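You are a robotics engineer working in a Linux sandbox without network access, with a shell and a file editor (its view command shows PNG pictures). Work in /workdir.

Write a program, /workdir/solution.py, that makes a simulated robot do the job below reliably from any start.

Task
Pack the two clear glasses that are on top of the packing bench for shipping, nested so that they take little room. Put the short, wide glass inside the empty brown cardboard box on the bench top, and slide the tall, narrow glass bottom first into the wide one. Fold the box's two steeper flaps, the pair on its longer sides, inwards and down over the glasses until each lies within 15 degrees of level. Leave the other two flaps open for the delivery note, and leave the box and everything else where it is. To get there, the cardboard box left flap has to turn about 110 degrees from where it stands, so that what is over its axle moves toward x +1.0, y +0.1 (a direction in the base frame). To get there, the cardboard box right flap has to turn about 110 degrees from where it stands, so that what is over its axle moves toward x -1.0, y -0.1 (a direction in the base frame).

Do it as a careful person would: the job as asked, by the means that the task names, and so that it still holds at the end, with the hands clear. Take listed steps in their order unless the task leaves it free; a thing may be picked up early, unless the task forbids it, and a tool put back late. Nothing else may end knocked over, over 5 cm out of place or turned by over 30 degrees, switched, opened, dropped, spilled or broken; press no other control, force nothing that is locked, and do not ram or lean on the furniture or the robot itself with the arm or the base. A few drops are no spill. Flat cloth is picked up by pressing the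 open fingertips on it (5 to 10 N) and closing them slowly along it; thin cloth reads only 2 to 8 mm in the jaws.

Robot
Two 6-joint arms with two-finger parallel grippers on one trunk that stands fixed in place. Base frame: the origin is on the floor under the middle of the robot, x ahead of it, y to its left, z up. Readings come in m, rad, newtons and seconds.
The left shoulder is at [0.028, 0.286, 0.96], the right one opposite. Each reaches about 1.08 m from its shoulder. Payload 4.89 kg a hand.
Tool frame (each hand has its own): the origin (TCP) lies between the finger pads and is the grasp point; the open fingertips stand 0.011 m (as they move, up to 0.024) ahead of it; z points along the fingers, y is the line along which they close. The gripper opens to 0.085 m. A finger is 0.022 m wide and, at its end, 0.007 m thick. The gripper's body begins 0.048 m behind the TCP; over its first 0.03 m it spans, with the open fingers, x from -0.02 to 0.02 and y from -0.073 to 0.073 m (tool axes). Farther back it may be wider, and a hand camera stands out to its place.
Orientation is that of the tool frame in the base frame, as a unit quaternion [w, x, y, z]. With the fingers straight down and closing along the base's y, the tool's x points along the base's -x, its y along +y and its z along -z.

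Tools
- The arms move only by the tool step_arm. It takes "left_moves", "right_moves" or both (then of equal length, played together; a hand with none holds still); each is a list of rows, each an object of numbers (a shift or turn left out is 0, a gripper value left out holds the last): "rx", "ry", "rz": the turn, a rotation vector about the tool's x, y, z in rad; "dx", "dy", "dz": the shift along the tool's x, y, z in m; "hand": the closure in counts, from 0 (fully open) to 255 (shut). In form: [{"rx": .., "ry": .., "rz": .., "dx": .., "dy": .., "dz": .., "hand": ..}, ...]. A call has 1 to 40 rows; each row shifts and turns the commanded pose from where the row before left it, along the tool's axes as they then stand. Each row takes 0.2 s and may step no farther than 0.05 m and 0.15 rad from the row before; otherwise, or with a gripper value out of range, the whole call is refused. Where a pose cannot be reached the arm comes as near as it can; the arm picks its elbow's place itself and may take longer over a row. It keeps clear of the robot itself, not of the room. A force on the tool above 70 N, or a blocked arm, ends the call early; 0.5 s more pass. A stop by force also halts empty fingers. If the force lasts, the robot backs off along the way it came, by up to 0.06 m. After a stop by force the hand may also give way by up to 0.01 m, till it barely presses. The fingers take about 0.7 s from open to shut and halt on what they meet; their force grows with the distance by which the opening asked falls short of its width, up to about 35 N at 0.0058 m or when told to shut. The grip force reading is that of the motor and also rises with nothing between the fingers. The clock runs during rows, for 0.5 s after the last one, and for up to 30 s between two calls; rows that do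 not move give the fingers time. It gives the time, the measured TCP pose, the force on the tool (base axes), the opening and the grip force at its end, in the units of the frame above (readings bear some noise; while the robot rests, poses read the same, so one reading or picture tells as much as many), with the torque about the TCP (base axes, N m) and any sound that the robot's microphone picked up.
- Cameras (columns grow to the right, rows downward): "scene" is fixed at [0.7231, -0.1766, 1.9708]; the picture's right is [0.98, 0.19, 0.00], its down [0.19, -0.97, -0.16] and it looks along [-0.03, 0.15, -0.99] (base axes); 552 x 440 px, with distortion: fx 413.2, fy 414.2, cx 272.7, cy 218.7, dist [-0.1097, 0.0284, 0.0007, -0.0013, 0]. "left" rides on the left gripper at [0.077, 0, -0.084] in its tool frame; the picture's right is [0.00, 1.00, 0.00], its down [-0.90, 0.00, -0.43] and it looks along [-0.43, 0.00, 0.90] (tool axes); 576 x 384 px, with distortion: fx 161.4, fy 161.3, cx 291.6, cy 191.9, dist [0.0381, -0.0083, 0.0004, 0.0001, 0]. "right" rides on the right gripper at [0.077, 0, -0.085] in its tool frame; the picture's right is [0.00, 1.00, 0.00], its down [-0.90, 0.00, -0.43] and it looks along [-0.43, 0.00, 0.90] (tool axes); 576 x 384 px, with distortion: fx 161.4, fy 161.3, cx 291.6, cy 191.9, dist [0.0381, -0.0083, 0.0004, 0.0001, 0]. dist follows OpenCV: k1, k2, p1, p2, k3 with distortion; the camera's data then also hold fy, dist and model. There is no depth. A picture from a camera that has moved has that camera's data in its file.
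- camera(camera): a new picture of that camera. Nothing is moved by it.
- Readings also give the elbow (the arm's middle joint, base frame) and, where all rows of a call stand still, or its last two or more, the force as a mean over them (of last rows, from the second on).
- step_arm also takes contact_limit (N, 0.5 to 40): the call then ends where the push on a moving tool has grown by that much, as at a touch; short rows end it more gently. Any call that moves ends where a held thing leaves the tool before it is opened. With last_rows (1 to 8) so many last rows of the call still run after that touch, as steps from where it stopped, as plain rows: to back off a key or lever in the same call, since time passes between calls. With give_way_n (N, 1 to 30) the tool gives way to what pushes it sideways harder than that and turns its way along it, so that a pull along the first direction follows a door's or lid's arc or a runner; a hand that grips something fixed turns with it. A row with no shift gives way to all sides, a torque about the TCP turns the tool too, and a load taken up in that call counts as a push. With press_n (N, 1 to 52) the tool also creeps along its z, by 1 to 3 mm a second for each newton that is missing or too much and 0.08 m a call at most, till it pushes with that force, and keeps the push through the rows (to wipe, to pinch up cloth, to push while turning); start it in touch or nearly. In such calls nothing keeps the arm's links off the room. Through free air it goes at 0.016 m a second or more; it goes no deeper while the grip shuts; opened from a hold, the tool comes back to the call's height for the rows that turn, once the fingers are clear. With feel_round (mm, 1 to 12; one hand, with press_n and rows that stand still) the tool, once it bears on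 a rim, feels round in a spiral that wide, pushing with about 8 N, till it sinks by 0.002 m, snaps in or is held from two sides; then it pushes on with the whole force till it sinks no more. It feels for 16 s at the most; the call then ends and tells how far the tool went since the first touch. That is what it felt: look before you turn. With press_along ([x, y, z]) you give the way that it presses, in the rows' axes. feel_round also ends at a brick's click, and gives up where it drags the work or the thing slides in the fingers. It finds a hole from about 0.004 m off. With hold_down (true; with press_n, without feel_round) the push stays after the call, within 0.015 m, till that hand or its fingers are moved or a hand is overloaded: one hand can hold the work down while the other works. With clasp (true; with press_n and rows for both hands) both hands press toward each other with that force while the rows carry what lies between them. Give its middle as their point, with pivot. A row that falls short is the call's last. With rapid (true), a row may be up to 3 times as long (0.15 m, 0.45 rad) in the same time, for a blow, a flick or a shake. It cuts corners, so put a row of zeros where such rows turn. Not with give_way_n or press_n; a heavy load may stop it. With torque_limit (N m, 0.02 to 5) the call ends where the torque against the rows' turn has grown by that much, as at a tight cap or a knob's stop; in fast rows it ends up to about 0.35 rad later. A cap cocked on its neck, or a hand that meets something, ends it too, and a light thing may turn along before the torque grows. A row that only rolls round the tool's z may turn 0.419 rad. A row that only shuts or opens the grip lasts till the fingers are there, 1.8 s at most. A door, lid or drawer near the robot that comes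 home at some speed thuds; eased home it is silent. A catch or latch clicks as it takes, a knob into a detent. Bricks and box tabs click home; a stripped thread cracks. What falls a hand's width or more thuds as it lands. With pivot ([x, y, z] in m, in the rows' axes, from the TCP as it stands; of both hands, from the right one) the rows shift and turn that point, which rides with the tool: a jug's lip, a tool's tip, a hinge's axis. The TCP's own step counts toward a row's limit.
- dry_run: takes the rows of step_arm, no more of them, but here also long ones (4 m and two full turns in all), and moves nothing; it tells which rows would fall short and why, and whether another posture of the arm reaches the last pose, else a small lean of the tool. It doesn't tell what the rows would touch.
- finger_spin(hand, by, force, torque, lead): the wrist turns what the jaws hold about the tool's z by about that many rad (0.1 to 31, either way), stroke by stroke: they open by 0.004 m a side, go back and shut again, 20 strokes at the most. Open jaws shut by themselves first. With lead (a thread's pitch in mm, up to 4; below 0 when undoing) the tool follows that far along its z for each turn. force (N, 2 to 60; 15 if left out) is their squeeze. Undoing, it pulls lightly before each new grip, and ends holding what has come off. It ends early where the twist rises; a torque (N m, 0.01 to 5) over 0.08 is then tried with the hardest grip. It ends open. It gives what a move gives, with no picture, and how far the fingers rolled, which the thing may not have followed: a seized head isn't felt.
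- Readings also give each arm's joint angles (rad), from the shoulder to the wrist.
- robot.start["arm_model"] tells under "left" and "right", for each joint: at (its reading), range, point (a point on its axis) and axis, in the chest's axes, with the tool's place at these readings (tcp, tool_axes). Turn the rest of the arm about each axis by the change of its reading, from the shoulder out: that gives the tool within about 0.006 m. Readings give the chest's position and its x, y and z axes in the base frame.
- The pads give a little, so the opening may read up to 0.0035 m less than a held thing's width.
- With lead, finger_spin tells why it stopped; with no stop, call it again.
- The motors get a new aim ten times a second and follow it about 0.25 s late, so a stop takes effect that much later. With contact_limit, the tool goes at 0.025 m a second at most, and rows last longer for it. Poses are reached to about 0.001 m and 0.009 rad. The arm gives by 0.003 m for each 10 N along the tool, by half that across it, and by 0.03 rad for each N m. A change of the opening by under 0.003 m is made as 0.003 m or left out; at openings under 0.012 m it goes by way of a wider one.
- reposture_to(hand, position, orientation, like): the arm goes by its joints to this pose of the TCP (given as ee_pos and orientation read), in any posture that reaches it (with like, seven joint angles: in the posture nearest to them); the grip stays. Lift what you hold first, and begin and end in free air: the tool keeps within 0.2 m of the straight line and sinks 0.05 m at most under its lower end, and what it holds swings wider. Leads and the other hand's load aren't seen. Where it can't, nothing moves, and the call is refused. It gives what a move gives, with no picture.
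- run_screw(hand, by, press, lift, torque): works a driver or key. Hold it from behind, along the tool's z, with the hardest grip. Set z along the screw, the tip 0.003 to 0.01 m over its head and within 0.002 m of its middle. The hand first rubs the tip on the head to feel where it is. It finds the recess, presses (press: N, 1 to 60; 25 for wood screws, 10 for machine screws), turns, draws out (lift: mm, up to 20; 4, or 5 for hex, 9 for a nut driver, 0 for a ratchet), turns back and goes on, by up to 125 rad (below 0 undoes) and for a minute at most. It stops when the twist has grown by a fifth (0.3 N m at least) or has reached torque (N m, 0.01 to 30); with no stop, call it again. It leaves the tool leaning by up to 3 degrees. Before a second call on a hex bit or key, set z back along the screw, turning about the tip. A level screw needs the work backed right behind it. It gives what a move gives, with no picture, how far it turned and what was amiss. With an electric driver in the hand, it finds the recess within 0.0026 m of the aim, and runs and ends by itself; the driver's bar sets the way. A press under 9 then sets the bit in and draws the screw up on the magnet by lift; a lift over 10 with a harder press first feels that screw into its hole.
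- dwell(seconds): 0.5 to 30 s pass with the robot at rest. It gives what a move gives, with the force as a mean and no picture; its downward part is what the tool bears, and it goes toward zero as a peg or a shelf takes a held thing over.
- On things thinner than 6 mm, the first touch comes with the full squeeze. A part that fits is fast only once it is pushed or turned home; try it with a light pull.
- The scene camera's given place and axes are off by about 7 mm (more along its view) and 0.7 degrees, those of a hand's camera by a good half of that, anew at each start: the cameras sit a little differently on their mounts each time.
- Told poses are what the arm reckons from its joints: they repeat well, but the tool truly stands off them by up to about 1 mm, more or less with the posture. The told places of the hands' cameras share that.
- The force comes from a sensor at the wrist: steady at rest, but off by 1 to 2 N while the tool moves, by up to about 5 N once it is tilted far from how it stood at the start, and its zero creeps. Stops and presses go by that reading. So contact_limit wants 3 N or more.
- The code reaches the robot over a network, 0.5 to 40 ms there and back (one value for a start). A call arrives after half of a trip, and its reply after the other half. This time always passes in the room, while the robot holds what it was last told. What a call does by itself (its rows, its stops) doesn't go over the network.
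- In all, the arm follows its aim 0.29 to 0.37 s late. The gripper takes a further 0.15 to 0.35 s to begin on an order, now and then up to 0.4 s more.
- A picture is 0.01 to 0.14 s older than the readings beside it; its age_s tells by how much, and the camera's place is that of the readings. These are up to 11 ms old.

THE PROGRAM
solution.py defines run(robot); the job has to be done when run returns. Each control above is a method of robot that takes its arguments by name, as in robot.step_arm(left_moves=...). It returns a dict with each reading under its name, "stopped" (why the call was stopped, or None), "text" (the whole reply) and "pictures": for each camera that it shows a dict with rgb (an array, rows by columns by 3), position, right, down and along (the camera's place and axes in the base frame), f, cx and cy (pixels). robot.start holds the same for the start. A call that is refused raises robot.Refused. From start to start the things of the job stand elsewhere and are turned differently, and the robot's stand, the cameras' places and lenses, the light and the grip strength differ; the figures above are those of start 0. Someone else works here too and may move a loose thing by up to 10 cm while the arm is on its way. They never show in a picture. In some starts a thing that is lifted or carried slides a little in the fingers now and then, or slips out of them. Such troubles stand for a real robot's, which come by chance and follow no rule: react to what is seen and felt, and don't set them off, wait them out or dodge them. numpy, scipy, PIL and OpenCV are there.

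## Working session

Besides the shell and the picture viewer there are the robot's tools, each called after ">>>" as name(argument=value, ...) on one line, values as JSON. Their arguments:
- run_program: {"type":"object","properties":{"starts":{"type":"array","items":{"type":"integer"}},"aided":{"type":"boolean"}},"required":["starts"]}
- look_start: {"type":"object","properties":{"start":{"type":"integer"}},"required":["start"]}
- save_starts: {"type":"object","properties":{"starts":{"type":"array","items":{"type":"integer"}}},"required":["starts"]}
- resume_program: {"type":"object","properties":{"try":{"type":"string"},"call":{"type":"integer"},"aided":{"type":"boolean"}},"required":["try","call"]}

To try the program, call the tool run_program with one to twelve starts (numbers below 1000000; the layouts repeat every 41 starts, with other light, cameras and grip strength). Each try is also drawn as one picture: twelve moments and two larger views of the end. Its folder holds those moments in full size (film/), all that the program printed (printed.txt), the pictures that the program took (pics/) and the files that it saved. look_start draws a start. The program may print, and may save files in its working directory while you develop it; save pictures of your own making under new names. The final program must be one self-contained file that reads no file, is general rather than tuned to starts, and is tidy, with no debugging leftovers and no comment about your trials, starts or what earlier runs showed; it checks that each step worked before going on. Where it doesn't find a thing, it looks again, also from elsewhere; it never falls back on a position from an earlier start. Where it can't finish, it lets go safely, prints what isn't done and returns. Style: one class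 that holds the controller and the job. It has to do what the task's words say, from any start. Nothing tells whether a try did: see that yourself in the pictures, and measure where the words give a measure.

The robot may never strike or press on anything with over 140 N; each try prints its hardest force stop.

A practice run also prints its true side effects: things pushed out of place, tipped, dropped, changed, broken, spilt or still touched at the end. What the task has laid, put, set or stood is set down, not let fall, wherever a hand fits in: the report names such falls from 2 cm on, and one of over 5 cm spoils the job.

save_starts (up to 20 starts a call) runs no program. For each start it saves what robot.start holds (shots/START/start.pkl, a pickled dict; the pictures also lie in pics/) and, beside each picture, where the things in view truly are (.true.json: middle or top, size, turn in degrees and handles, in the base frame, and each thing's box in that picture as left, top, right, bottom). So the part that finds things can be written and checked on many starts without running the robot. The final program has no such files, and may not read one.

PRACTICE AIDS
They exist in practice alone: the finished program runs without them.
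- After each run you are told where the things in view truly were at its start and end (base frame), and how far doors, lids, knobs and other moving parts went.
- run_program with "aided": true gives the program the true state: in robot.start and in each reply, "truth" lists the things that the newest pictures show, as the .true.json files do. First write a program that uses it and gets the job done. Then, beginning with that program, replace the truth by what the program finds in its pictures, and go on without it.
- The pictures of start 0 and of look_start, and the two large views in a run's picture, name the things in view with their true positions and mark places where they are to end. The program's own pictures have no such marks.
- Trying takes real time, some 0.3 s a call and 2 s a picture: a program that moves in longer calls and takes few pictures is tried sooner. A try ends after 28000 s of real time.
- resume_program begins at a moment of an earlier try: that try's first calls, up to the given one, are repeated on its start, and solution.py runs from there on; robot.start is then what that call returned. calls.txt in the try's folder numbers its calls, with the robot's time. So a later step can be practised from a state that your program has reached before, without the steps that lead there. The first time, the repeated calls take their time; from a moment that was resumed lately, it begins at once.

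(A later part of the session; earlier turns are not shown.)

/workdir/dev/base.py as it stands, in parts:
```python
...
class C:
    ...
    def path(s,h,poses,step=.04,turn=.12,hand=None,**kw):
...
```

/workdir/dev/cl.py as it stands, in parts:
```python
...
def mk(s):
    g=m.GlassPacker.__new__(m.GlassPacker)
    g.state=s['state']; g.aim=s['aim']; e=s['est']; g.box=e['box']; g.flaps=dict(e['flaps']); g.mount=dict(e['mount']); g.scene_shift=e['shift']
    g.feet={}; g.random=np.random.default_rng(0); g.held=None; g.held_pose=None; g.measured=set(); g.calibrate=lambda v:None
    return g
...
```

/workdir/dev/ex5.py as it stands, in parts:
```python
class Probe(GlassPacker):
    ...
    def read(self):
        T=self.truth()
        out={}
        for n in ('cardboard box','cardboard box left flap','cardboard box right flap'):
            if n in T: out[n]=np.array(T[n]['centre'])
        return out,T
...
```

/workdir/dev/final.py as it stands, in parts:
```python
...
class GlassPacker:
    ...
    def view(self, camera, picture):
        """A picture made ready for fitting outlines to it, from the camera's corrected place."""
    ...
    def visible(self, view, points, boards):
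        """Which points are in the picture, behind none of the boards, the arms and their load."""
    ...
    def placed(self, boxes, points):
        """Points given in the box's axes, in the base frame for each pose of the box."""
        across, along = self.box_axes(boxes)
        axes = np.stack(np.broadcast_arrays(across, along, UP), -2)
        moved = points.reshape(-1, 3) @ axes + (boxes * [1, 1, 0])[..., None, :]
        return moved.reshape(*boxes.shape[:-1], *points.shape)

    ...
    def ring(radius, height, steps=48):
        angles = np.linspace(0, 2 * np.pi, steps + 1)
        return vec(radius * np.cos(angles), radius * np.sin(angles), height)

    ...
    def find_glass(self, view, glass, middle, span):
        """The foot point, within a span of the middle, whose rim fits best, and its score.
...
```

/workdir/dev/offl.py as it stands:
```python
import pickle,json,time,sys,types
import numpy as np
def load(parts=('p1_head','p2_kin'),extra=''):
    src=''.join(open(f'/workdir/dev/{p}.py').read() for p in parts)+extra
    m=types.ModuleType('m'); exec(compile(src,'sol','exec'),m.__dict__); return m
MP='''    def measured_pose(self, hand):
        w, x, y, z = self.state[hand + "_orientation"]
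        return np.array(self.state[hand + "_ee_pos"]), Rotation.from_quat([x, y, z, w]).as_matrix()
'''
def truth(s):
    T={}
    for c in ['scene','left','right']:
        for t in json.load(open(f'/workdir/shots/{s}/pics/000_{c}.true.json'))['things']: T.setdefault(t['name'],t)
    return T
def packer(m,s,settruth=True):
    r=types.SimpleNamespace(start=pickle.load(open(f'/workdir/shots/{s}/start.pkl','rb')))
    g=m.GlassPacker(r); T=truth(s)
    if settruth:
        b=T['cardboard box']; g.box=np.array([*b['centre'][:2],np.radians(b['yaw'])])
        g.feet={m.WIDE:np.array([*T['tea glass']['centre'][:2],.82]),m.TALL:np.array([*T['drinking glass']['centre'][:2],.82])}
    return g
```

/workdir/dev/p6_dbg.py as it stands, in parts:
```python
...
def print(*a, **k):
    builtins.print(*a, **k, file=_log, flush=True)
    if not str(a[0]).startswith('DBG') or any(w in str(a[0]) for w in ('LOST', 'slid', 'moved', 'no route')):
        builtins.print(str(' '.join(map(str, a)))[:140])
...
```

>>> run_program(starts=[20,21,22,23,24,25,26,27,28,29])

```text
start 20: the program ran to its end; ended at 181 s after 98 calls; force stops 0; side effects: none; picture: runs/021_start20/film.png
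truly, at the start (base frame, m): tea glass middle [0.693, -0.352, 0.866], turned -52.0 degrees; cardboard box middle [0.919, 0.081, 0.906], turned 35.0 degrees; drinking glass middle [0.68, -0.15, 0.879], turned 160.0 degrees; cardboard box left flap middle [0.814, 0.009, 1.048], turned to 25.0 degrees (shut -90.0, open 60.0); cardboard box right flap middle [1.024, 0.153, 1.048], turned to 25.0 degrees (shut -90.0, open 60.0); cardboard box back flap middle [0.82, 0.225, 1.027], turned to 60.0 degrees (shut -90.0, open 60.0)
truly, at the end (base frame, m): tea glass middle [0.893, 0.119, 0.872], turned -48.0 degrees; cardboard box middle [0.919, 0.081, 0.906], turned 35.0 degrees; cardboard box left flap middle [0.885, 0.058, 0.993], turned to -89.8 degrees (shut -90.0, open 60.0); cardboard box right flap middle [0.953, 0.104, 0.995], turned to -87.6 degrees (shut -90.0, open 60.0)
truly, parts that move: cardboard box left flap turns from -90 (shut) to 60 (open) degrees: 25 at the start, -89.8 to 25 on the way, -89.8 at the end; cardboard box right flap turns from -90 (shut) to 60 (open) degrees: 25 at the start, -87.6 to 25.1 on the way, -87.6 at the end; cardboard box back flap turns from -90 (shut) to 60 (open) degrees: 60 at the start, 60 to 60 on the way, 60 at the end; cardboard box front flap turns from -90 (shut) to 60 (open) degrees: 60 at the start, 60 to 60 on the way, 60 at the end; hire remotes drawer slides from 0 (shut) to 312 (open) mm: 0 at the start, 0 to 0 on the way, 0 at the end; brackets drawer slides from 0 (shut) to 312 (open) mm: 0 at the start, 0 to 0 on the way, 0 at the end; bag sealer arm turns from 36 (shut) to 0 (open) degrees: 36 at the start, 36 to 36 on the way, 36 at the end
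DBG glass moved tall narrow glass right [ 0.676 -0.145  0.82 ] [ 0.678 -0.156  0.82 ]
DBG slid short wide glass [-4.4  4.  -1.4]
Done: the glasses are nested in the box and both steep flaps lie level.

start 21: the program ran to its end; ended at 60 s after 29 calls; force stops 0; side effects: none; picture: runs/021_start21/film.png
truly, at the start (base frame, m): tea glass middle [0.926, -0.26, 0.866], turned -148.0 degrees; cardboard box middle [0.801, 0.054, 0.906], turned -162.0 degrees; drinking glass middle [0.764, -0.421, 0.879], turned -69.0 degrees; cardboard box left flap middle [0.922, 0.094, 1.048], turned to 25.0 degrees (shut -90.0, open 60.0); cardboard box right flap middle [0.68, 0.014, 1.048], turned to 25.0 degrees (shut -90.0, open 60.0)
truly, at the end (base frame, m): tea glass middle [0.794, 0.052, 0.872], turned -58.0 degrees; cardboard box middle [0.801, 0.054, 0.906], turned -162.0 degrees; drinking glass middle [0.764, -0.421, 0.879], turned -69.0 degrees; cardboard box left flap middle [0.922, 0.094, 1.048], turned to 25.0 degrees (shut -90.0, open 60.0); cardboard box right flap middle [0.68, 0.014, 1.048], turned to 25.0 degrees (shut -90.0, open 60.0)
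truly, parts that move: cardboard box left flap turns from -90 (shut) to 60 (open) degrees: 25 at the start, 25 to 25 on the way, 25 at the end; cardboard box right flap turns from -90 (shut) to 60 (open) degrees: 25 at the start, 25 to 25 on the way, 25 at the end; cardboard box back flap turns from -90 (shut) to 60 (open) degrees: 60 at the start, 60 to 60 on the way, 60 at the end; cardboard box front flap turns from -90 (shut) to 60 (open) degrees: 60 at the start, 60 to 60 on the way, 60 at the end; hire remotes drawer slides from 0 (shut) to 312 (open) mm: 0 at the start, 0 to 0 on the way, 0 at the end; brackets drawer slides from 0 (shut) to 312 (open) mm: 0 at the start, 0 to 0 on the way, 0 at the end
Stopped because no hand has room to move the tall narrow glass. Not done: packing the glasses, folding the near flap, folding the far flap,

start 22: the program ran to its end; ended at 132 s after 69 calls; force stops 0; side effects: none; picture: runs/021_start22/film.png
truly, at the start (base frame, m): tea glass middle [0.989, -0.249, 0.866], turned -19.0 degrees; cardboard box middle [0.802, 0.008, 0.906], turned 20.0 degrees; drinking glass middle [0.721, -0.25, 0.879], turned 11.0 degrees; cardboard box left flap middle [0.682, -0.035, 1.048], turned to 25.0 degrees (shut -90.0, open 60.0); cardboard box right flap middle [0.922, 0.051, 1.048], turned to 25.0 degrees (shut -90.0, open 60.0)
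truly, at the end (base frame, m): cardboard box middle [0.802, 0.008, 0.906], turned 20.0 degrees; cardboard box left flap middle [0.763, -0.006, 0.993], turned to -89.4 degrees (shut -90.0, open 60.0); cardboard box right flap middle [0.841, 0.022, 0.996], turned to -87.1 degrees (shut -90.0, open 60.0)
truly, parts that move: cardboard box left flap turns from -90 (shut) to 60 (open) degrees: 25 at the start, -89.4 to 25 on the way, -89.4 at the end; cardboard box right flap turns from -90 (shut) to 60 (open) degrees: 25 at the start, -87.1 to 25.1 on the way, -87.1 at the end; cardboard box front flap turns from -90 (shut) to 60 (open) degrees: 60 at the start, 60 to 60 on the way, 60 at the end; cardboard box back flap turns from -90 (shut) to 60 (open) degrees: 60 at the start, 60 to 60 on the way, 60 at the end; hire remotes drawer slides from 0 (shut) to 312 (open) mm: 0 at the start, 0 to 0 on the way, 0 at the end; brackets drawer slides from 0 (shut) to 312 (open) mm: 0 at the start, 0 to 0 on the way, 0 at the end; bag sealer arm turns from 36 (shut) to 0 (open) degrees: 36 at the start, 36 to 36 on the way, 36 at the end
Done: the glasses are nested in the box and both steep flaps lie level.

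start 23: the program ran to its end; ended at 176 s after 89 calls; force stops 0; side effects: none; picture: runs/021_start23/film.png
truly, at the start (base frame, m): tea glass middle [0.983, -0.212, 0.866], turned 110.0 degrees; cardboard box middle [0.717, 0.171, 0.906], turned -90.0 degrees; drinking glass middle [0.709, -0.208, 0.879], turned 58.0 degrees; cardboard box left flap middle [0.717, 0.299, 1.048], turned to 25.0 degrees (shut -90.0, open 60.0); cardboard box right flap middle [0.717, 0.043, 1.048], turned to 25.0 degrees (shut -90.0, open 60.0); cardboard box front flap middle [0.543, 0.171, 1.027], turned to 60.0 degrees (shut -90.0, open 60.0)
truly, at the end (base frame, m): cardboard box middle [0.717, 0.171, 0.906], turned -90.0 degrees; cardboard box left flap middle [0.717, 0.212, 0.995], turned to -87.8 degrees (shut -90.0, open 60.0); cardboard box right flap middle [0.717, 0.13, 0.993], turned to -89.9 degrees (shut -90.0, open 60.0)
truly, parts that move: cardboard box left flap turns from -90 (shut) to 60 (open) degrees: 25 at the start, -87.8 to 25.1 on the way, -87.8 at the end; cardboard box right flap turns from -90 (shut) to 60 (open) degrees: 25 at the start, -89.9 to 25 on the way, -89.9 at the end; cardboard box front flap turns from -90 (shut) to 60 (open) degrees: 60 at the start, 60 to 60 on the way, 60 at the end; cardboard box back flap turns from -90 (shut) to 60 (open) degrees: 60 at the start, 60 to 60 on the way, 60 at the end; hire remotes drawer slides from 0 (shut) to 312 (open) mm: 0 at the start, 0 to 0 on the way, 0 at the end; brackets drawer slides from 0 (shut) to 312 (open) mm: 0 at the start, 0 to 0 on the way, 0 at the end; bag sealer arm turns from 36 (shut) to 0 (open) degrees: 36 at the start, 36 to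 36 on the way, 36 at the end
Done: the glasses are nested in the box and both steep flaps lie level.

start 24: the program ran to its end; ended at 204 s after 102 calls; force stops 0; side effects: none; picture: runs/021_start24/film.png
truly, at the start (base frame, m): tea glass middle [0.988, -0.317, 0.866], turned 165.0 degrees; cardboard box middle [0.811, 0.007, 0.906], turned -141.0 degrees; drinking glass middle [0.77, -0.256, 0.879], turned -76.0 degrees; cardboard box left flap middle [0.91, 0.088, 1.048], turned to 25.0 degrees (shut -90.0, open 60.0); cardboard box right flap middle [0.712, -0.074, 1.048], turned to 25.0 degrees (shut -90.0, open 60.0); cardboard box front flap middle [0.7, 0.142, 1.027], turned to 60.0 degrees (shut -90.0, open 60.0)
truly, at the end (base frame, m): cardboard box middle [0.811, 0.007, 0.906], turned -141.0 degrees; cardboard box left flap middle [0.843, 0.033, 0.995], turned to -87.9 degrees (shut -90.0, open 60.0); cardboard box right flap middle [0.779, -0.019, 0.993], turned to -90.0 degrees (shut -90.0, open 60.0)
truly, parts that move: cardboard box left flap turns from -90 (shut) to 60 (open) degrees: 25 at the start, -87.9 to 25.1 on the way, -87.9 at the end; cardboard box right flap turns from -90 (shut) to 60 (open) degrees: 25 at the start, -90 to 25 on the way, -90 at the end; cardboard box front flap turns from -90 (shut) to 60 (open) degrees: 60 at the start, 60 to 60 on the way, 60 at the end; cardboard box back flap turns from -90 (shut) to 60 (open) degrees: 60 at the start, 60 to 60 on the way, 60 at the end; hire remotes drawer slides from 0 (shut) to 312 (open) mm: 0 at the start, 0 to 0 on the way, 0 at the end; brackets drawer slides from 0 (shut) to 312 (open) mm: 0 at the start, 0 to 0 on the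 way, 0 at the end; bag sealer arm turns from 36 (shut) to 0 (open) degrees: 36 at the start, 36 to 36 on the way, 36 at the end
DBG glass moved short wide glass right [ 0.999 -0.311  0.82 ] [ 0.988 -0.317  0.82 ]
Done: the glasses are nested in the box and both steep flaps lie level.

start 25: the program ran to its end; ended at 140 s after 74 calls; force stops 0; side effects: none; picture: runs/021_start25/film.png
truly, at the start (base frame, m): tea glass middle [0.795, -0.421, 0.866], turned -100.0 degrees; cardboard box middle [0.738, 0.029, 0.906], turned -158.0 degrees; drinking glass middle [0.722, -0.262, 0.879], turned 87.0 degrees; cardboard box left flap middle [0.856, 0.077, 1.048], turned to 25.0 degrees (shut -90.0, open 60.0); cardboard box right flap middle [0.62, -0.019, 1.048], turned to 25.0 degrees (shut -90.0, open 60.0); cardboard box front flap middle [0.672, 0.19, 1.027], turned to 60.0 degrees (shut -90.0, open 60.0)
truly, at the end (base frame, m): cardboard box middle [0.738, 0.029, 0.906], turned -158.0 degrees; cardboard box left flap middle [0.776, 0.045, 0.996], turned to -87.0 degrees (shut -90.0, open 60.0); cardboard box right flap middle [0.7, 0.013, 0.993], turned to -89.4 degrees (shut -90.0, open 60.0)
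truly, parts that move: cardboard box left flap turns from -90 (shut) to 60 (open) degrees: 25 at the start, -87 to 25.1 on the way, -87 at the end; cardboard box right flap turns from -90 (shut) to 60 (open) degrees: 25 at the start, -89.4 to 25 on the way, -89.4 at the end; cardboard box front flap turns from -90 (shut) to 60 (open) degrees: 60 at the start, 60 to 60 on the way, 60 at the end; cardboard box back flap turns from -90 (shut) to 60 (open) degrees: 60 at the start, 60 to 60 on the way, 60 at the end; hire remotes drawer slides from 0 (shut) to 312 (open) mm: 0 at the start, 0 to 0 on the way, 0 at the end; brackets drawer slides from 0 (shut) to 312 (open) mm: 0 at the start, 0 to 0 on the way, 0 at the end; bag sealer arm turns from 36 (shut) to 0 (open) degrees: 36 at the start, 36 to 36 on the way, 36 at the end
Done: the glasses are nested in the box and both steep flaps lie level.

start 26: the program ran to its end; ended at 227 s after 114 calls; force stops 0; side effects: none; picture: runs/021_start26/film.png
truly, at the start (base frame, m): tea glass middle [1.067, -0.22, 0.866], turned 0.0 degrees; cardboard box middle [0.867, 0.02, 0.906], turned -96.0 degrees; drinking glass middle [0.717, -0.154, 0.879], turned -13.0 degrees; cardboard box left flap middle [0.879, 0.147, 1.048], turned to 25.0 degrees (shut -90.0, open 60.0); cardboard box right flap middle [0.855, -0.107, 1.048], turned to 25.0 degrees (shut -90.0, open 60.0); cardboard box front flap middle [0.693, 0.037, 1.027], turned to 60.0 degrees (shut -90.0, open 60.0)
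truly, at the end (base frame, m): cardboard box middle [0.867, 0.02, 0.906], turned -96.0 degrees; cardboard box left flap middle [0.871, 0.061, 0.995], turned to -87.9 degrees (shut -90.0, open 60.0); cardboard box right flap middle [0.863, -0.021, 0.993], turned to -90.0 degrees (shut -90.0, open 60.0)
truly, parts that move: cardboard box left flap turns from -90 (shut) to 60 (open) degrees: 25 at the start, -87.9 to 25.1 on the way, -87.9 at the end; cardboard box right flap turns from -90 (shut) to 60 (open) degrees: 25 at the start, -90 to 25 on the way, -90 at the end; cardboard box front flap turns from -90 (shut) to 60 (open) degrees: 60 at the start, 60 to 60 on the way, 60 at the end; cardboard box back flap turns from -90 (shut) to 60 (open) degrees: 60 at the start, 60 to 60 on the way, 60 at the end; brackets drawer slides from 0 (shut) to 312 (open) mm: 0 at the start, 0 to 0 on the way, 0 at the end; hire remotes drawer slides from 0 (shut) to 312 (open) mm: 0 at the start, 0 to 0 on the way, 0 at the end; bag sealer arm turns from 36 (shut) to 0 (open) degrees: 36 at the start, 36 to 36 on the way, 36 at the end
Done: the glasses are nested in the box and both steep flaps lie level.

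start 27: the program ran to its end; ended at 202 s after 106 calls; force stops 0; side effects: none; picture: runs/021_start27/film.png
truly, at the start (base frame, m): tea glass middle [0.663, -0.201, 0.866], turned -61.0 degrees; cardboard box middle [0.731, 0.143, 0.906], turned 45.0 degrees; drinking glass middle [0.785, -0.121, 0.879], turned 150.0 degrees; cardboard box left flap middle [0.64, 0.053, 1.048], turned to 25.0 degrees (shut -90.0, open 60.0); cardboard box right flap middle [0.822, 0.233, 1.048], turned to 25.0 degrees (shut -90.0, open 60.0); cardboard box back flap middle [0.608, 0.267, 1.027], turned to 60.0 degrees (shut -90.0, open 60.0)
truly, at the end (base frame, m): cardboard box middle [0.731, 0.143, 0.906], turned 45.0 degrees; cardboard box left flap middle [0.702, 0.114, 0.993], turned to -90.0 degrees (shut -90.0, open 60.0); cardboard box right flap middle [0.76, 0.172, 0.995], turned to -87.9 degrees (shut -90.0, open 60.0); cardboard box back flap middle [0.608, 0.267, 1.027], turned to 60.0 degrees (shut -90.0, open 60.0)
truly, parts that move: cardboard box left flap turns from -90 (shut) to 60 (open) degrees: 25 at the start, -90 to 25 on the way, -90 at the end; cardboard box right flap turns from -90 (shut) to 60 (open) degrees: 25 at the start, -87.9 to 25.1 on the way, -87.9 at the end; cardboard box back flap turns from -90 (shut) to 60 (open) degrees: 60 at the start, 60 to 60 on the way, 60 at the end; cardboard box front flap turns from -90 (shut) to 60 (open) degrees: 60 at the start, 60 to 60 on the way, 60 at the end; brackets drawer slides from 0 (shut) to 312 (open) mm: 0 at the start, 0 to 0 on the way, 0 at the end; bag sealer arm turns from 36 (shut) to 0 (open) degrees: 36 at the start, 36 to 36 on the way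, 36 at the end; packing tape drawer slides from 0 (shut) to 312 (open) mm: 0 at the start, 0 to 0 on the way, 0 at the end
DBG glass moved short wide glass left [ 0.661 -0.201  0.82 ] [ 0.699 -0.161  0.82 ]
Done: the glasses are nested in the box and both steep flaps lie level.

start 28: the program ran to its end; ended at 236 s after 130 calls; force stops 0; side effects: none; picture: runs/021_start28/film.png
truly, at the start (base frame, m): tea glass middle [0.847, -0.279, 0.866], turned -33.0 degrees; cardboard box middle [0.755, 0.179, 0.906], turned 30.0 degrees; drinking glass middle [0.847, -0.116, 0.879], turned -56.0 degrees; cardboard box left flap middle [0.644, 0.116, 1.048], turned to 25.0 degrees (shut -90.0, open 60.0); cardboard box right flap middle [0.866, 0.242, 1.048], turned to 25.0 degrees (shut -90.0, open 60.0); cardboard box back flap middle [0.669, 0.33, 1.027], turned to 60.0 degrees (shut -90.0, open 60.0)
truly, at the end (base frame, m): cardboard box middle [0.755, 0.179, 0.906], turned 30.0 degrees; cardboard box left flap middle [0.719, 0.159, 0.993], turned to -89.1 degrees (shut -90.0, open 60.0); cardboard box right flap middle [0.791, 0.199, 0.996], turned to -86.6 degrees (shut -90.0, open 60.0); cardboard box back flap middle [0.669, 0.33, 1.027], turned to 60.0 degrees (shut -90.0, open 60.0)
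truly, parts that move: cardboard box left flap turns from -90 (shut) to 60 (open) degrees: 25 at the start, -89.1 to 25 on the way, -89.1 at the end; cardboard box right flap turns from -90 (shut) to 60 (open) degrees: 25 at the start, -86.6 to 25.1 on the way, -86.6 at the end; cardboard box back flap turns from -90 (shut) to 60 (open) degrees: 60 at the start, 60 to 60 on the way, 60 at the end; cardboard box front flap turns from -90 (shut) to 60 (open) degrees: 60 at the start, 60 to 60 on the way, 60 at the end; hire remotes drawer slides from 0 (shut) to 312 (open) mm: 0 at the start, 0 to 0 on the way, 0 at the end; brackets drawer slides from 0 (shut) to 312 (open) mm: 0 at the start, 0 to 0 on the way, 0 at the end; bag sealer arm turns from 36 (shut) to 0 (open) degrees: 36 at the start, 36 to 36 on the way, 36 at the end
DBG glass moved short wide glass right [ 0.854 -0.283  0.82 ] [ 0.844 -0.281  0.82 ]
DBG glass moved short wide glass scene [ 0.69 -0.28  0.82] [ 0.766 -0.329  0.82 ]
DBG slid short wide glass [ 1.6  2.4 -0.7]
Done: the glasses are nested in the box and both steep flaps lie level.

start 29: the program ran to its end; ended at 153 s after 72 calls; force stops 0; side effects: none; picture: runs/021_start29/film.png
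truly, at the start (base frame, m): tea glass middle [0.939, -0.184, 0.866], turned 110.0 degrees; cardboard box middle [0.748, 0.113, 0.906], turned -72.0 degrees; drinking glass middle [0.969, -0.075, 0.879], turned -18.0 degrees; cardboard box left flap middle [0.708, 0.234, 1.048], turned to 25.0 degrees (shut -90.0, open 60.0); cardboard box right flap middle [0.788, -0.008, 1.048], turned to 25.0 degrees (shut -90.0, open 60.0); cardboard box front flap middle [0.582, 0.059, 1.027], turned to 60.0 degrees (shut -90.0, open 60.0)
truly, at the end (base frame, m): cardboard box middle [0.748, 0.113, 0.906], turned -72.0 degrees; cardboard box left flap middle [0.735, 0.152, 0.993], turned to -89.9 degrees (shut -90.0, open 60.0); cardboard box right flap middle [0.761, 0.074, 0.995], turned to -87.7 degrees (shut -90.0, open 60.0)
truly, parts that move: cardboard box left flap turns from -90 (shut) to 60 (open) degrees: 25 at the start, -89.9 to 25.1 on the way, -89.9 at the end; cardboard box right flap turns from -90 (shut) to 60 (open) degrees: 25 at the start, -87.7 to 25.1 on the way, -87.7 at the end; cardboard box front flap turns from -90 (shut) to 60 (open) degrees: 60 at the start, 60 to 60 on the way, 60 at the end; cardboard box back flap turns from -90 (shut) to 60 (open) degrees: 60 at the start, 60 to 60 on the way, 60 at the end; hire remotes drawer slides from 0 (shut) to 312 (open) mm: 0 at the start, 0 to 0 on the way, 0 at the end; brackets drawer slides from 0 (shut) to 312 (open) mm: 0 at the start, 0 to 0 on the way, 0 at the end
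DBG slid short wide glass [ 0.3  0.6 -0.2]
DBG slid tall narrow glass [-10.9  26.3  -1.5]
DBG LOST touch 0.03865624006333379
DBG LOST tall narrow glass [0.73637493 0.10289713 0.93634103]
Done: the glasses are nested in the box and both steep flaps lie level.
```

```bash
cd /workdir; grep -v "send\|look" runs/021_start21/log.txt | cut -c1-200; echo ------; grep -n "" runs/021_start29/log.txt | sed -n '55,125p' | cut -c1-200
```

```text
DBG  route right clear [ 60.5  60.5 115. ]
DBG  route left clear [201. 115. 115.]
DBG    box scene 175 0.64 [0.8183 0.0532 0.3171]
DBG  route right clear [114.9  99.7  99.7]
DBG    box right 159 0.59 [0.8017 0.0548 0.3123]
DBG  route right clear [ 92.2  92.2 115. ]
DBG    glass scene short 0.28 0.52 [ 0.9247 -0.2588  0.82  ]
DBG    glass scene tall  0.28 0.51 [1.0736 0.3556 0.82  ]
DBG    glass scene tall  0.28 0.51 [1.0736 0.3556 0.82  ]
DBG transfer short wide glass right tilt 20.0 value 0.0234 pick 0.027 relay None
DBG  route right clear [115.1  17.2  17.2]
DBG    box scene 175 0.65 [0.8019 0.0546 0.3163]
DBG    glass right short 0.02 0.83 [ 0.9258 -0.2608  0.82  ]
DBG    glass scene tall  0.02 0.51 [1.0737 0.3554 0.82  ]
DBG    glass right short 0.02 0.83 [ 0.9257 -0.2602  0.82  ]
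DBG    held 0.64 [-1.4  1.8  2.7] False
DBG  destination 0.0234 [-0.008  0.    -0.167]
DBG  route right clear [35.  27.5 27.5]
DBG    box right 123 0.63 [0.8007 0.0532 0.3172]
DBG    glass right tall  0.02 0.21 [1.0945 0.3742 0.82  ]
DBG    glass scene tall  0.02 0.51 [1.0736 0.3555 0.82  ]
DBG    held 0.68 [-1.   1.4  2.1] 0.01
DBG    box scene 134 0.5 [0.8002 0.0542 0.3075]
DBG    glass scene tall  0.02 0.51 [1.0737 0.3555 0.82  ]
DBG    held 0.57 [-1.2  1.2  1.5] 0.01
DBG  touch at 0.0007854525865153006
DBG    glass right short 0.02 0.7 [0.794  0.0526 0.826 ]
DBG transfer tall narrow glass left tilt 45.0 value -0.0001 pick -0.0073 relay [ 0.72 -0.25  0.82]
Stopped because no hand has room to move the tall narrow glass. Not done: packing the glasses, folding the near flap, folding the far flap, moving the hands clear.
DBG  route right clear [ 18.1  18.1 115. ]
------
55:DBG transfer tall narrow glass right tilt 25.0 value 0.0236 pick 0.0261 relay None
56:DBG  route right clear [18.1 18.1 25.7]
57:DBG   send right 40 t 70.0 [ 0.   0.5 -0.5] [-1.1  0.  -0.2] [-0.1, 0.4, -0.5] 0.0853  []
58:DBG   send right 6 t 71.9 [ 0.3 -0.4 -0.6] [ 3.8 -2.2  1.3] [-0.3, 0.1, -0.4] 0.0853  []
59:DBG   look 13 right glance<travel
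60:DBG   look 14 scene glance<travel
61:DBG    box scene 175 0.71 [ 0.7487  0.1144 -1.2531]
62:DBG    glass right tall  0.02 0.78 [ 0.9691 -0.075   0.82  ]
63:DBG    glass scene short 0.02 0.59 [0.7393 0.102  0.826 ]
64:DBG   send right 6 t 74.1 [-0.2  0.2 -0.3] [ 6.  -0.3 -3.2] [-0.4, 0.4, -0.9] 0.0853  []
65:DBG   look 15 right measure<pack
66:DBG    glass right tall  0.02 0.86 [ 0.9689 -0.0749  0.82  ]
67:DBG   send right 4 t 75.8 [-0.3  0.2 -0.7] [ 6.  -0.3 -3.2] [-0.3, 0.4, -1.1] 0.0853  []
68:DBG   send right 11 t 78.7 [-0.3  0.2  0.3] [ 4.8 -0.3 -2.6] [0.0, 0.7, -0.6] 0.0853  []
69:DBG   look 16 right take<pack
70:DBG    held 0.69 [-0.5  1.   0.9] False
71:DBG   send right 6 t 83.5 [0.3 0.2 0.3] [ 1.   1.1 -0.8] [-0.3, 0.6, -3.4] 0.0611  []
72:DBG  destination 0.0236 [ 0.006 -0.014 -0.155]
73:DBG  route right clear [35. 17. 17.]
74:DBG   send right 40 t 92.6 [-0.1  1.5  0.1] [-0.5  3.5  1.5] [0.0, -0.1, -1.6] 0.0611  []
75:DBG   send right 23 t 97.9 [ 0.6  1.6 -0.1] [-1.9  3.8 -1. ] [-0.6, 0.3, -2.1] 0.0611  []
76:DBG   look 17 right glance<travel
77:DBG   look 18 scene glance<travel
78:DBG    box right 136 0.67 [ 0.7485  0.1121 -1.2518]
79:DBG    glass right short 0.02 0.57 [0.7368 0.1035 0.826 ]
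80:DBG    held 0.71 [-11.4  27.3  -0.6] 0.54
81:DBG slid tall narrow glass [-10.9  26.3  -1.5]
82:DBG  destination 0.0246 [ 0.005 -0.014 -0.155]
83:DBG  route right clear [34.6 17.  17. ]
84:DBG   look 19 right glance<travel
85:DBG   look 20 scene glance<travel
86:DBG    box right 145 0.65 [ 0.7488  0.1122 -1.252 ]
87:DBG    glass right short 0.02 0.58 [0.7368 0.1035 0.826 ]
88:DBG    held 0.72 [-0.5  1.   0.6] 0.0
89:DBG   send right 9 t 101.4 [-0.1  0.7  0.3] [-1.1  0.5  3.3] [-0.7, 0.3, -1.8] 0.0611  []
90:DBG   look 21 right glance<put
91:DBG   look 22 scene glance<put
92:DBG    box right 105 0.61 [ 0.7467  0.112  -1.2571]
93:DBG    glass scene short 0.02 0.49 [0.7398 0.1023 0.826 ]
94:DBG    held 0.62 [-1.1  1.7 -1.2] 0.04
95:DBG   send right 18 t 104.7 [ 1.4  0.6 23.7] [-0.9  0.4  2.6] [-0.4, 0.3, -0.1] 0.0504 stopped in row 13 (right hand): the held thing left the tool; the commanded pose is now the measured one []
96:DBG  touch at 0.03865624006333379
97:DBG LOST touch 0.03865624006333379
98:DBG   send right 7 t 106.7 [-0.3 -0.   0.9] [-0.7  0.3  2.1] [-1.1, 0.2, -0.7] 0.0  []
99:DBG LOST tall narrow glass [0.73637493 0.10289713 0.93634103]
100:DBG   send right 5 t 108.4 [-0.2  0.1  0.2] [-0.6  0.3  1.7] [-0.4, 0.4, -0.6] 0.0  []
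101:DBG   look 23 right measure<note_slip
102:DBG    glass right tall  0.02 0.7 [0.7365 0.1048 0.838 ]
103:DBG fold -1 right {'right': np.float64(0.0251), 'left': np.float64(0.0319)}
104:DBG  route right clear [102.2  13.   13. ]
105:DBG   send right 11 t 116.6 [0.2 0.2 0.4] [-3.1  2.2  2.2] [-0.6, 0.2, -0.4] 0.0  []
106:DBG   look 24 right glance<travel
107:DBG   look 25 scene glance<travel
108:DBG    box right 107 0.61 [ 0.7486  0.1117 -1.2557]
109:DBG   send right 35 t 124.5 [-0.1  0.2  0.2] [-5.1  1.1 -3.7] [-0.5, 1.9, -2.0] 0.0  []
110:DBG   send right 22 t 129.5 [-0.7 -0.2 -0.5] [ 1.4  5.7 -0.7] [-0.4, 0.7, 0.1] 0.0  []
111:DBG   send right 7 t 131.6 [-0.4  0.  -0. ] [ 1.1  4.5 -0.6] [-0.7, 1.1, -0.7] 0.0  []
112:DBG   look 26 right fold<run
113:DBG   look 27 scene fold<run
114:DBG    box right 110 0.6 [ 0.7473  0.1143 -1.2545]
115:DBG flaps {-1: np.float64(-87.0), 1: np.float64(25.0)}
116:DBG fold 1 right {'right': np.float64(0.0318), 'left': np.float64(0.0206)}
117:DBG  route right clear [49.7 12.2 12.2]
118:DBG   send right 21 t 138.1 [-0.5 -0.2  0.8] [ 2.4 -4.8 -0.2] [2.3, -0.1, -1.2] 0.0  []
119:DBG   look 28 right glance<travel
120:DBG   look 29 scene glance<travel
121:DBG    box right 92 0.7 [ 0.7492  0.1139 -1.2518]
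122:DBG   send right 6 t 140.2 [0.1 0.1 0.1] [-1.3 -2.   0.2] [3.1, 0.2, -1.8] 0.0  []
123:DBG   send right 22 t 145.3 [-0.4  0.   0. ] [-0.1  2.8  4.3] [1.5, -0.2, -0.9] 0.0  ['heard: thud']
124:DBG   send right 7 t 147.4 [-0.2  0.1  0.1] [-1.1  0.8  2.9] [2.3, 0.0, -1.3] 0.0  []
125:DBG   look 30 right fold<run
```

View /workdir/runs/021_start21/film.png

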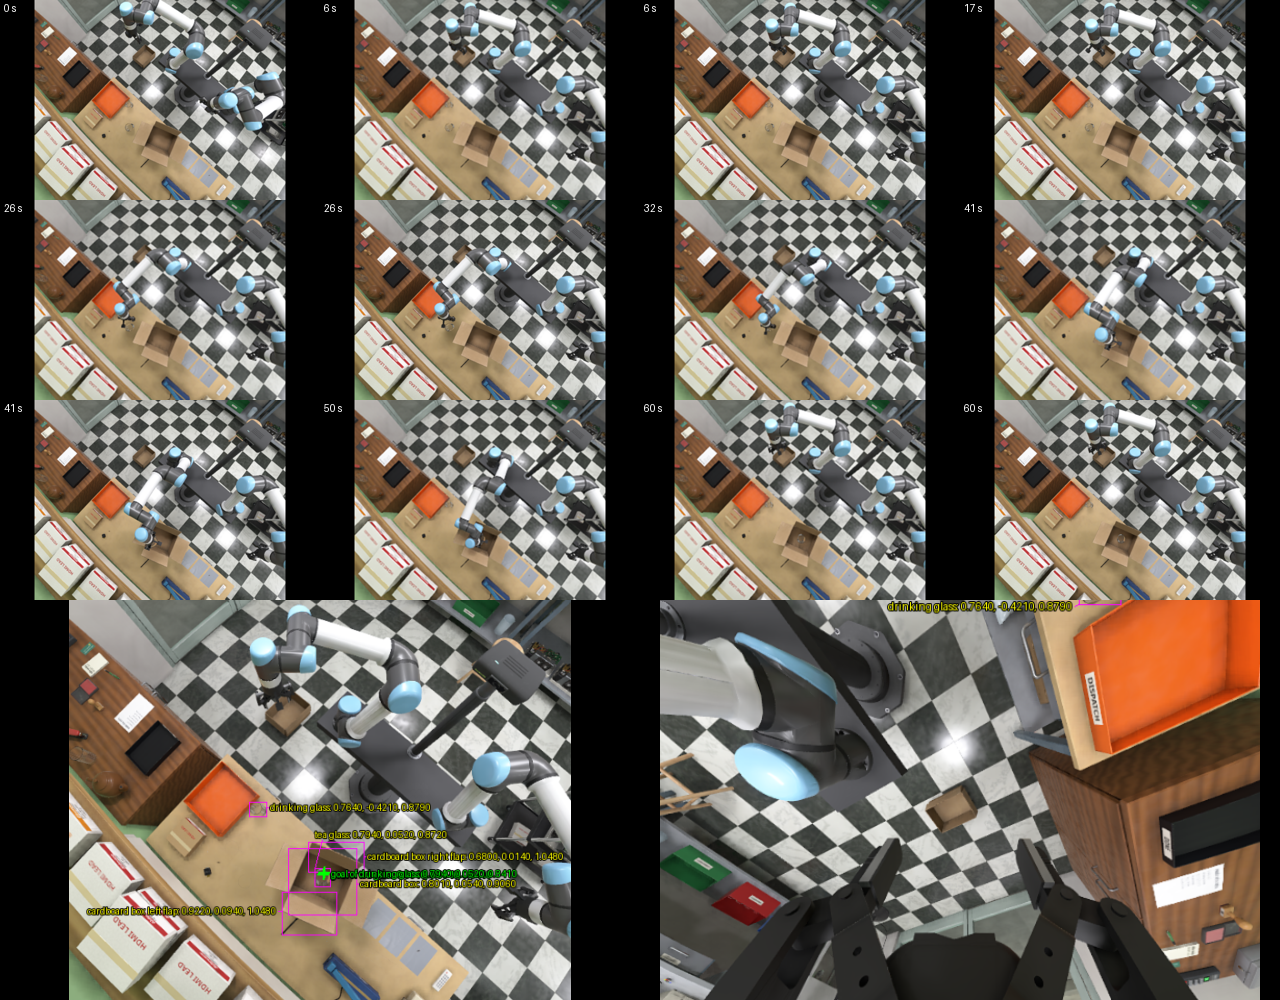

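```bash
cd /workdir/dev; cat data.py; ls ../runs | cut -d_ -f1 | uniq -c; cat > tv.py <<'E'
import sys; A=sys.argv[1:]; sys.argv=['','none']
exec(open('cl.py').read())
import re
np.set_printoptions(precision=3)
runs=[r for r in sorted(glob.glob('/workdir/runs/*')) if os.path.exists(r+'/snap003_scene.pkl') and os.path.exists(r+'/snap002_right.pkl')]
def load1(f):
    s=pickle.load(open(f,'rb')); s['pic']['rgb']=cv2.imdecode(s['pic']['rgb'],1); return s
seen=set(); D=[]
for r in runs:
    st=int(r.split('start')[1])
    if st in seen: continue
    a,b=load1(r+'/snap002_right.pkl'),load1(r+'/snap003_scene.pkl')
    if b.get('tag')!='tour<locate_glasses': continue
    seen.add(st); D.append((st,a,b))
print(len(D),sorted(seen)); pickle.dump(D,open('tv.pkl','wb'))
E
python3 tv.py
```

```text
import pickle,glob,cv2,numpy as np,json,os
def snap(f):
    d=pickle.load(open(f,'rb')); d['pic']['rgb']=cv2.imdecode(d['pic']['rgb'],1); d['file']=f
    for k in ('position','right','down','along'): d['pic'][k]=np.array(d['pic'][k],float)
    d['T']={t['name']:t for t in (d['truth'] or [])}
    return d
def snaps(run): return [snap(f) for f in sorted(glob.glob(f'/workdir/runs/{run}/snap[0-9][0-9][0-9]_*.pkl'))]
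def montage(ims,cols,name,labels=None):
    h=max(i.shape[0] for i in ims); w=max(i.shape[1] for i in ims)
    rows=(len(ims)+cols-1)//cols; M=np.zeros((rows*h,cols*w,3),np.uint8)
    for k,i in enumerate(ims):
        i=np.ascontiguousarray(i if i.ndim==3 else np.dstack([i]*3)).astype(np.uint8)
        if labels: cv2.putText(i,str(labels[k]),(3,13),0,.45,(0,255,255),1)
        M[k//cols*h:k//cols*h+i.shape[0],k%cols*w:k%cols*w+i.shape[1]]=i
    cv2.imwrite(f'/workdir/view/{name}.png',M[...,::-1])
      1 002
      1 003
      2 004
     12 005
     12 006
      4 007
      2 008
      8 009
      1 010
      1 011
      1 012
      2 013
      6 014
      2 015
      6 016
     10 017
      1 018
      1 019
      1 020
     10 021
42 [0, 1, 2, 3, 5, 7, 9, 12, 15, 17, 20, 21, 22, 23, 24, 25, 26, 27, 28, 29, 42, 44, 45, 46, 47, 48, 50, 51, 53, 54, 57, 59, 86, 88, 90, 92, 93, 95, 96, 98, 100, 101]
```

```bash
cd /workdir/dev; cat > tv2.py <<'E'
import sys; A=sys.argv[1:]; sys.argv=['','none']
exec(open('cl.py').read())
from offl import truth
np.set_printoptions(precision=2)
NEW={20:((.693,-.352),(.68,-.15)),21:((.926,-.26),(.764,-.421)),22:((.989,-.249),(.721,-.25)),23:((.983,-.212),(.709,-.208)),24:((.988,-.317),(.77,-.256)),25:((.795,-.421),(.722,-.262)),26:((1.067,-.22),(.717,-.154)),27:((.663,-.201),(.785,-.121)),28:((.847,-.279),(.847,-.116)),29:((.939,-.184),(.969,-.075))}
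def true(st):
    l=st%41
    if l in NEW: return [np.array([*p,.82]) for p in NEW[l]]
    T=truth(l); return [np.array([*T[n]['centre'][:2],.82]) for n in ('tea glass','drinking glass')]
def views(a,b):
    for s in (a,b):
        for k in ('position','right','down','along'): s['pic'][k]=np.array(s['pic'][k],float)
    g=mk(b); g.boxed=set(); sc=g.view('scene',b['pic'])
    h=mk(a); h.boxed=set(); h.mount=g.mount; h.box=g.box; hv=h.view('right',a['pic'])
    return g,sc,h,hv
if __name__=='__main__':
  D=pickle.load(open('tv.pkl','rb'))
  for st,a,b in D[int(A[0])::2]:
    g,sc,h,hv=views(a,b); T=true(st); out=[]
    boards=g.placed(g.box,g.boards())
    for glass,t in zip(m.GLASSES,T):
        def sc2(p):
            r=[]
            for gg,v in ((g,sc),(h,hv)):
                gg.feet={}
                vis=gg.visible(v,p+g.ring(glass.rim,glass.height),boards).mean()
                r.append(f"{gg.find_glass(v,glass,p,(.016,.016))[1]:.2f}"+(' ' if vis>.6 else '*'))
            return ' '.join(r)
        o=f"{glass.name[:5]} true {sc2(t)}"
        for gg,v in ((g,sc),(h,hv)):
            gg.feet={'a':T[0],'b':T[1]}
            f,s=gg.find_glass(v,glass,m.BENCH_MIDDLE,m.BENCH_SPAN)
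            o+=f" F{v.camera[0]} {f[0]:.2f},{f[1]:5.2f} {sc2(f)}"
        out.append(o)
    print(f"{st:3d}",' | '.join(out),flush=True)
E
export OMP_NUM_THREADS=1 OPENBLAS_NUM_THREADS=1; python3 tv2.py 0 > a.txt & python3 tv2.py 1 > b.txt; wait; cat a.txt b.txt | sort -n
```

```text
  0 short true 0.54  0.43* Fs 0.57, 0.20 0.27  0.20  Fr 0.86,-0.40 0.06  0.31* | tall  true 0.79  0.30* Fs 1.02, 0.35 0.39  0.08* Fr 0.86,-0.50 0.07* 0.29*
  1 short true 0.77  0.78  Fs 1.11, 0.46 0.29  0.08* Fr 0.75,-0.27 0.05  0.29* | tall  true 0.76  0.24* Fs 1.02, 0.36 0.34  0.06* Fr 0.74,-0.39 0.07  0.31*
  2 short true 0.78  0.74  Fs 0.99, 0.51 0.33  0.15* Fr 0.58, 0.04 0.08  0.35  | tall  true 0.80  0.45  Fs 0.98, 0.32 0.32  0.02* Fr 0.58,-0.07 0.09  0.30 
  3 short true 0.76  0.46  Fs 0.58, 0.23 0.23  0.21  Fr 0.87,-0.47 0.09  0.32* | tall  true 0.65  0.11* Fs 0.59, 0.31 0.29  0.26  Fr 0.85,-0.45 0.08  0.41*
  5 short true 0.75  0.41* Fs 1.11, 0.40 0.33  0.12* Fr 0.85,-0.29 0.03  0.32* | tall  true 0.76  0.72  Fs 1.00, 0.54 0.33  0.11* Fr 0.84,-0.41 0.04  0.35*
  7 short true 0.81  0.65* Fs 1.03, 0.43 0.25  0.04* Fr 0.95,-0.51 0.04  0.25* | tall  true 0.76  0.68  Fs 1.03, 0.36 0.29  0.04* Fr 1.11, 0.39 0.06  0.28*
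  9 short true 0.76  0.32* Fs 0.57, 0.41 0.34  0.21  Fr 0.59,-0.06 0.21  0.28  | tall  true 0.74  0.69  Fs 0.59, 0.56 0.29  0.15  Fr 0.60, 0.03 0.21  0.33 
 12 short true 0.80  0.75  Fs 1.11,-0.48 0.21  0.11  Fr 0.57, 0.49 0.00* 0.27  | tall  true 0.65  0.34* Fs 1.11,-0.45 0.24  0.07* Fr 0.66,-0.25 0.26  0.32*
 15 short true 0.75  0.60  Fs 0.58, 0.17 0.29  0.10  Fr 0.86,-0.29 0.04  0.26* | tall  true 0.81  0.29* Fs 1.11, 0.40 0.36  0.07* Fr 0.85,-0.41 0.00* 0.30*
 17 short true 0.64  0.64  Fs 1.04, 0.35 0.26* 0.09* Fr 0.59, 0.05 0.11  0.27  | tall  true 0.71  0.63  Fs 1.05, 0.35 0.24* 0.04* Fr 0.80,-0.35 0.04  0.30*
 20 short true 0.73  0.07* Fs 1.12, 0.46 0.28  0.06* Fr 0.93,-0.50 0.20  0.33* | tall  true 0.76  0.71  Fs 1.02, 0.35 0.30  0.10* Fr 0.91,-0.49 0.17  0.37*
 21 short true 0.52  0.73  Fs 0.57, 0.25 0.37  0.14* Fr 0.61, 0.04 0.10  0.32  | tall  true 0.41  0.13* Fs 1.07, 0.36 0.51  0.11* Fr 0.60, 0.32 0.26  0.31 
 22 short true 0.71  0.65  Fs 1.02, 0.40 0.34  0.11* Fr 0.87,-0.45 0.12  0.34* | tall  true 0.74  0.80  Fs 1.03, 0.39 0.41  0.16* Fr 0.79,-0.58 0.06  0.35*
 23 short true 0.82  0.71  Fs 1.11, 0.52 0.28  0.27* Fr 0.71,-0.29 0.07  0.29* | tall  true 0.75  0.12* Fs 1.02, 0.42 0.30  0.24  Fr 0.70,-0.42 0.18  0.33*
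 24 short true 0.66  0.71  Fs 1.02, 0.37 0.30  0.03* Fr 0.81,-0.42 0.09  0.28* | tall  true 0.63  0.61  Fs 1.02, 0.36 0.50  0.03* Fr 0.81,-0.41 0.06  0.29*
 25 short true 0.51  0.44* Fs 0.58, 0.07 0.24* 0.08* Fr 0.64,-0.40 0.11  0.24* | tall  true 0.67  0.38  Fs 1.02, 0.36 0.40  0.02* Fr 0.58,-0.07 0.15  0.26 
 26 short true 0.74  0.66  Fs 1.10, 0.40 0.29  0.08* Fr 0.86,-0.42 0.06  0.26* | tall  true 0.79  0.71  Fs 1.01, 0.30 0.43  0.05* Fr 0.85,-0.55 0.08  0.35*
 27 short true 0.82  0.32* Fs 1.02, 0.31 0.36  0.03* Fr 0.72,-0.30 0.01  0.28* | tall  true 0.86  0.72  Fs 1.01, 0.29 0.42  0.03* Fr 0.71,-0.44 0.01* 0.32*
 28 short true 0.74  0.79  Fs 1.12, 0.47 0.25  0.07* Fr 0.75,-0.44 0.03  0.32* | tall  true 0.72  0.66  Fs 1.03, 0.37 0.38  0.02* Fr 0.74,-0.41 0.07  0.35*
 29 short true 0.80  0.74  Fs 0.59,-0.09 0.28  0.12  Fr 0.57, 0.55 0.10  0.30  | tall  true 0.80  0.69  Fs 1.03, 0.35 0.33  0.06* Fr 0.74,-0.48 0.16  0.31*
 42 short true 0.74  0.75  Fs 1.03, 0.35 0.30  0.08* Fr 0.70,-0.41 0.08  0.36* | tall  true 0.70  0.21* Fs 1.03, 0.36 0.43  0.07* Fr 0.76,-0.40 0.06  0.31*
 44 short true 0.76  0.45  Fs 0.59,-0.14 0.31  0.15  Fr 0.86,-0.34 0.02  0.28* | tall  true 0.77  0.08* Fs 0.60, 0.14 0.27* 0.09* Fr 0.85,-0.47 0.07  0.37*
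 45 short true 0.80  0.80  Fs 1.05, 0.35 0.32  0.02* Fr 0.84,-0.34 0.06  0.28* | tall  true 0.79  0.40* Fs 1.03, 0.34 0.35  0.03* Fr 0.83,-0.45 0.06  0.34*
 46 short true 0.52  0.61  Fs 1.12, 0.42 0.28  0.09* Fr 0.89,-0.31 0.03  0.29* | tall  true 0.69  0.46  Fs 1.06, 0.57 0.30  0.05* Fr 0.63,-0.02 0.12  0.34 
 47 short true 0.66  0.65  Fs 0.62, 0.08 0.25* 0.10* Fr 0.57, 0.03 0.22  0.33  | tall  true 0.72  0.67  Fs 0.70,-0.09 0.27* 0.20  Fr 0.57,-0.31 0.22  0.26 
 48 short true 0.75  0.60  Fs 0.59, 0.22 0.26  0.18  Fr 1.13, 0.45 0.10  0.29* | tall  true 0.76  0.70  Fs 1.04, 0.35 0.35  0.04* Fr 1.11, 0.40 0.18  0.27 
 50 short true 0.78  0.24* Fs 1.12, 0.41 0.27  0.05* Fr 0.59, 0.05 0.17  0.28  | tall  true 0.80  0.76  Fs 0.66, 0.24 0.31  0.15* Fr 0.80,-0.47 0.01  0.35*
 51 short true 0.80  0.27* Fs 0.60, 0.18 0.22* 0.13* Fr 0.56, 0.30 0.12  0.29  | tall  true 0.83  0.63  Fs 1.11,-0.52 0.29* 0.00* Fr 0.75,-0.16 0.03  0.29*
 53 short true 0.76  0.70  Fs 0.59, 0.29 0.27  0.09* Fr 0.57, 0.48 0.13  0.35  | tall  true 0.61  0.35* Fs 0.59, 0.28 0.25  0.09* Fr 0.77,-0.45 0.08  0.41*
 54 short true 0.65  0.76  Fs 1.07, 0.35 0.28  0.02* Fr 0.62, 0.13 0.24  0.28  | tall  true 0.68  0.56  Fs 1.08, 0.35 0.36  0.05* Fr 0.78,-0.13 0.03  0.27*
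 57 short true 0.79  0.77  Fs 1.11,-0.50 0.25  0.13  Fr 0.83,-0.52 0.01* 0.30* | tall  true 0.78  0.26* Fs 1.03, 0.41 0.41  0.28  Fr 0.81,-0.50 0.02* 0.40*
 59 short true 0.77  0.81  Fs 1.02, 0.35 0.26  0.00* Fr 0.57, 0.01 0.09* 0.31  | tall  true 0.78  0.42* Fs 1.03, 0.34 0.40  0.03* Fr 0.63,-0.43 0.10  0.31*
 86 short true 0.73  0.76  Fs 1.12, 0.46 0.26  0.02* Fr 0.86,-0.49 0.09  0.28* | tall  true 0.72  0.28* Fs 1.02, 0.36 0.32  0.04* Fr 0.85,-0.47 0.09  0.33*
 88 short true 0.73  0.53  Fs 1.03, 0.35 0.36  0.04* Fr 0.78,-0.54 0.02  0.27* | tall  true 0.77  0.61  Fs 1.03, 0.35 0.43  0.05* Fr 0.76,-0.52 0.05  0.31*
 90 short true 0.63  0.79  Fs 0.59, 0.17 0.25  0.13  Fr 0.63, 0.06 0.13  0.33  | tall  true 0.71  0.31* Fs 1.08, 0.31 0.34  0.04* Fr 0.85,-0.49 0.06  0.40*
 92 short true 0.53  0.43* Fs 0.58, 0.39 0.27  0.23* Fr 0.99, 0.57 0.00* 0.31  | tall  true 0.63  0.80  Fs 0.58,-0.32 0.25  0.11* Fr 0.77,-0.37 0.14  0.31*
 93 short true 0.71  0.73  Fs 1.03, 0.35 0.29  0.16* Fr 1.07, 0.38 0.20  0.31  | tall  true 0.69  0.29* Fs 1.03, 0.35 0.41  0.30  Fr 0.85,-0.52 0.04  0.34*
 95 short true 0.64  0.72  Fs 1.08, 0.35 0.32  0.01* Fr 0.61, 0.14 0.08  0.31  | tall  true 0.70  0.46  Fs 1.08, 0.36 0.36  0.04* Fr 0.79,-0.38 0.10  0.34*
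 96 short true 0.67  0.73  Fs 0.59,-0.32 0.32  0.19* Fr 0.59,-0.04 0.14* 0.32  | tall  true 0.79  0.53  Fs 0.61, 0.24 0.28  0.23  Fr 0.60, 0.41 0.14  0.36 
 98 short true 0.80  0.70  Fs 1.02, 0.39 0.25  0.16  Fr 1.07, 0.42 0.02  0.32  | tall  true 0.83  0.20* Fs 1.02, 0.39 0.36  0.25  Fr 0.60,-0.27 0.23  0.29 
100 short true 0.65  0.77  Fs 1.03, 0.35 0.34  0.04* Fr 0.79,-0.55 0.04  0.29* | tall  true 0.73  0.49* Fs 1.04, 0.34 0.29  0.04* Fr 0.77,-0.54 0.06  0.33*
101 short true 0.57  0.73  Fs 1.08, 0.30 0.26  0.03* Fr 0.62, 0.54 0.24  0.39  | tall  true 0.71  0.68  Fs 1.08, 0.30 0.44  0.04* Fr 0.71,-0.21 0.17  0.27 
```

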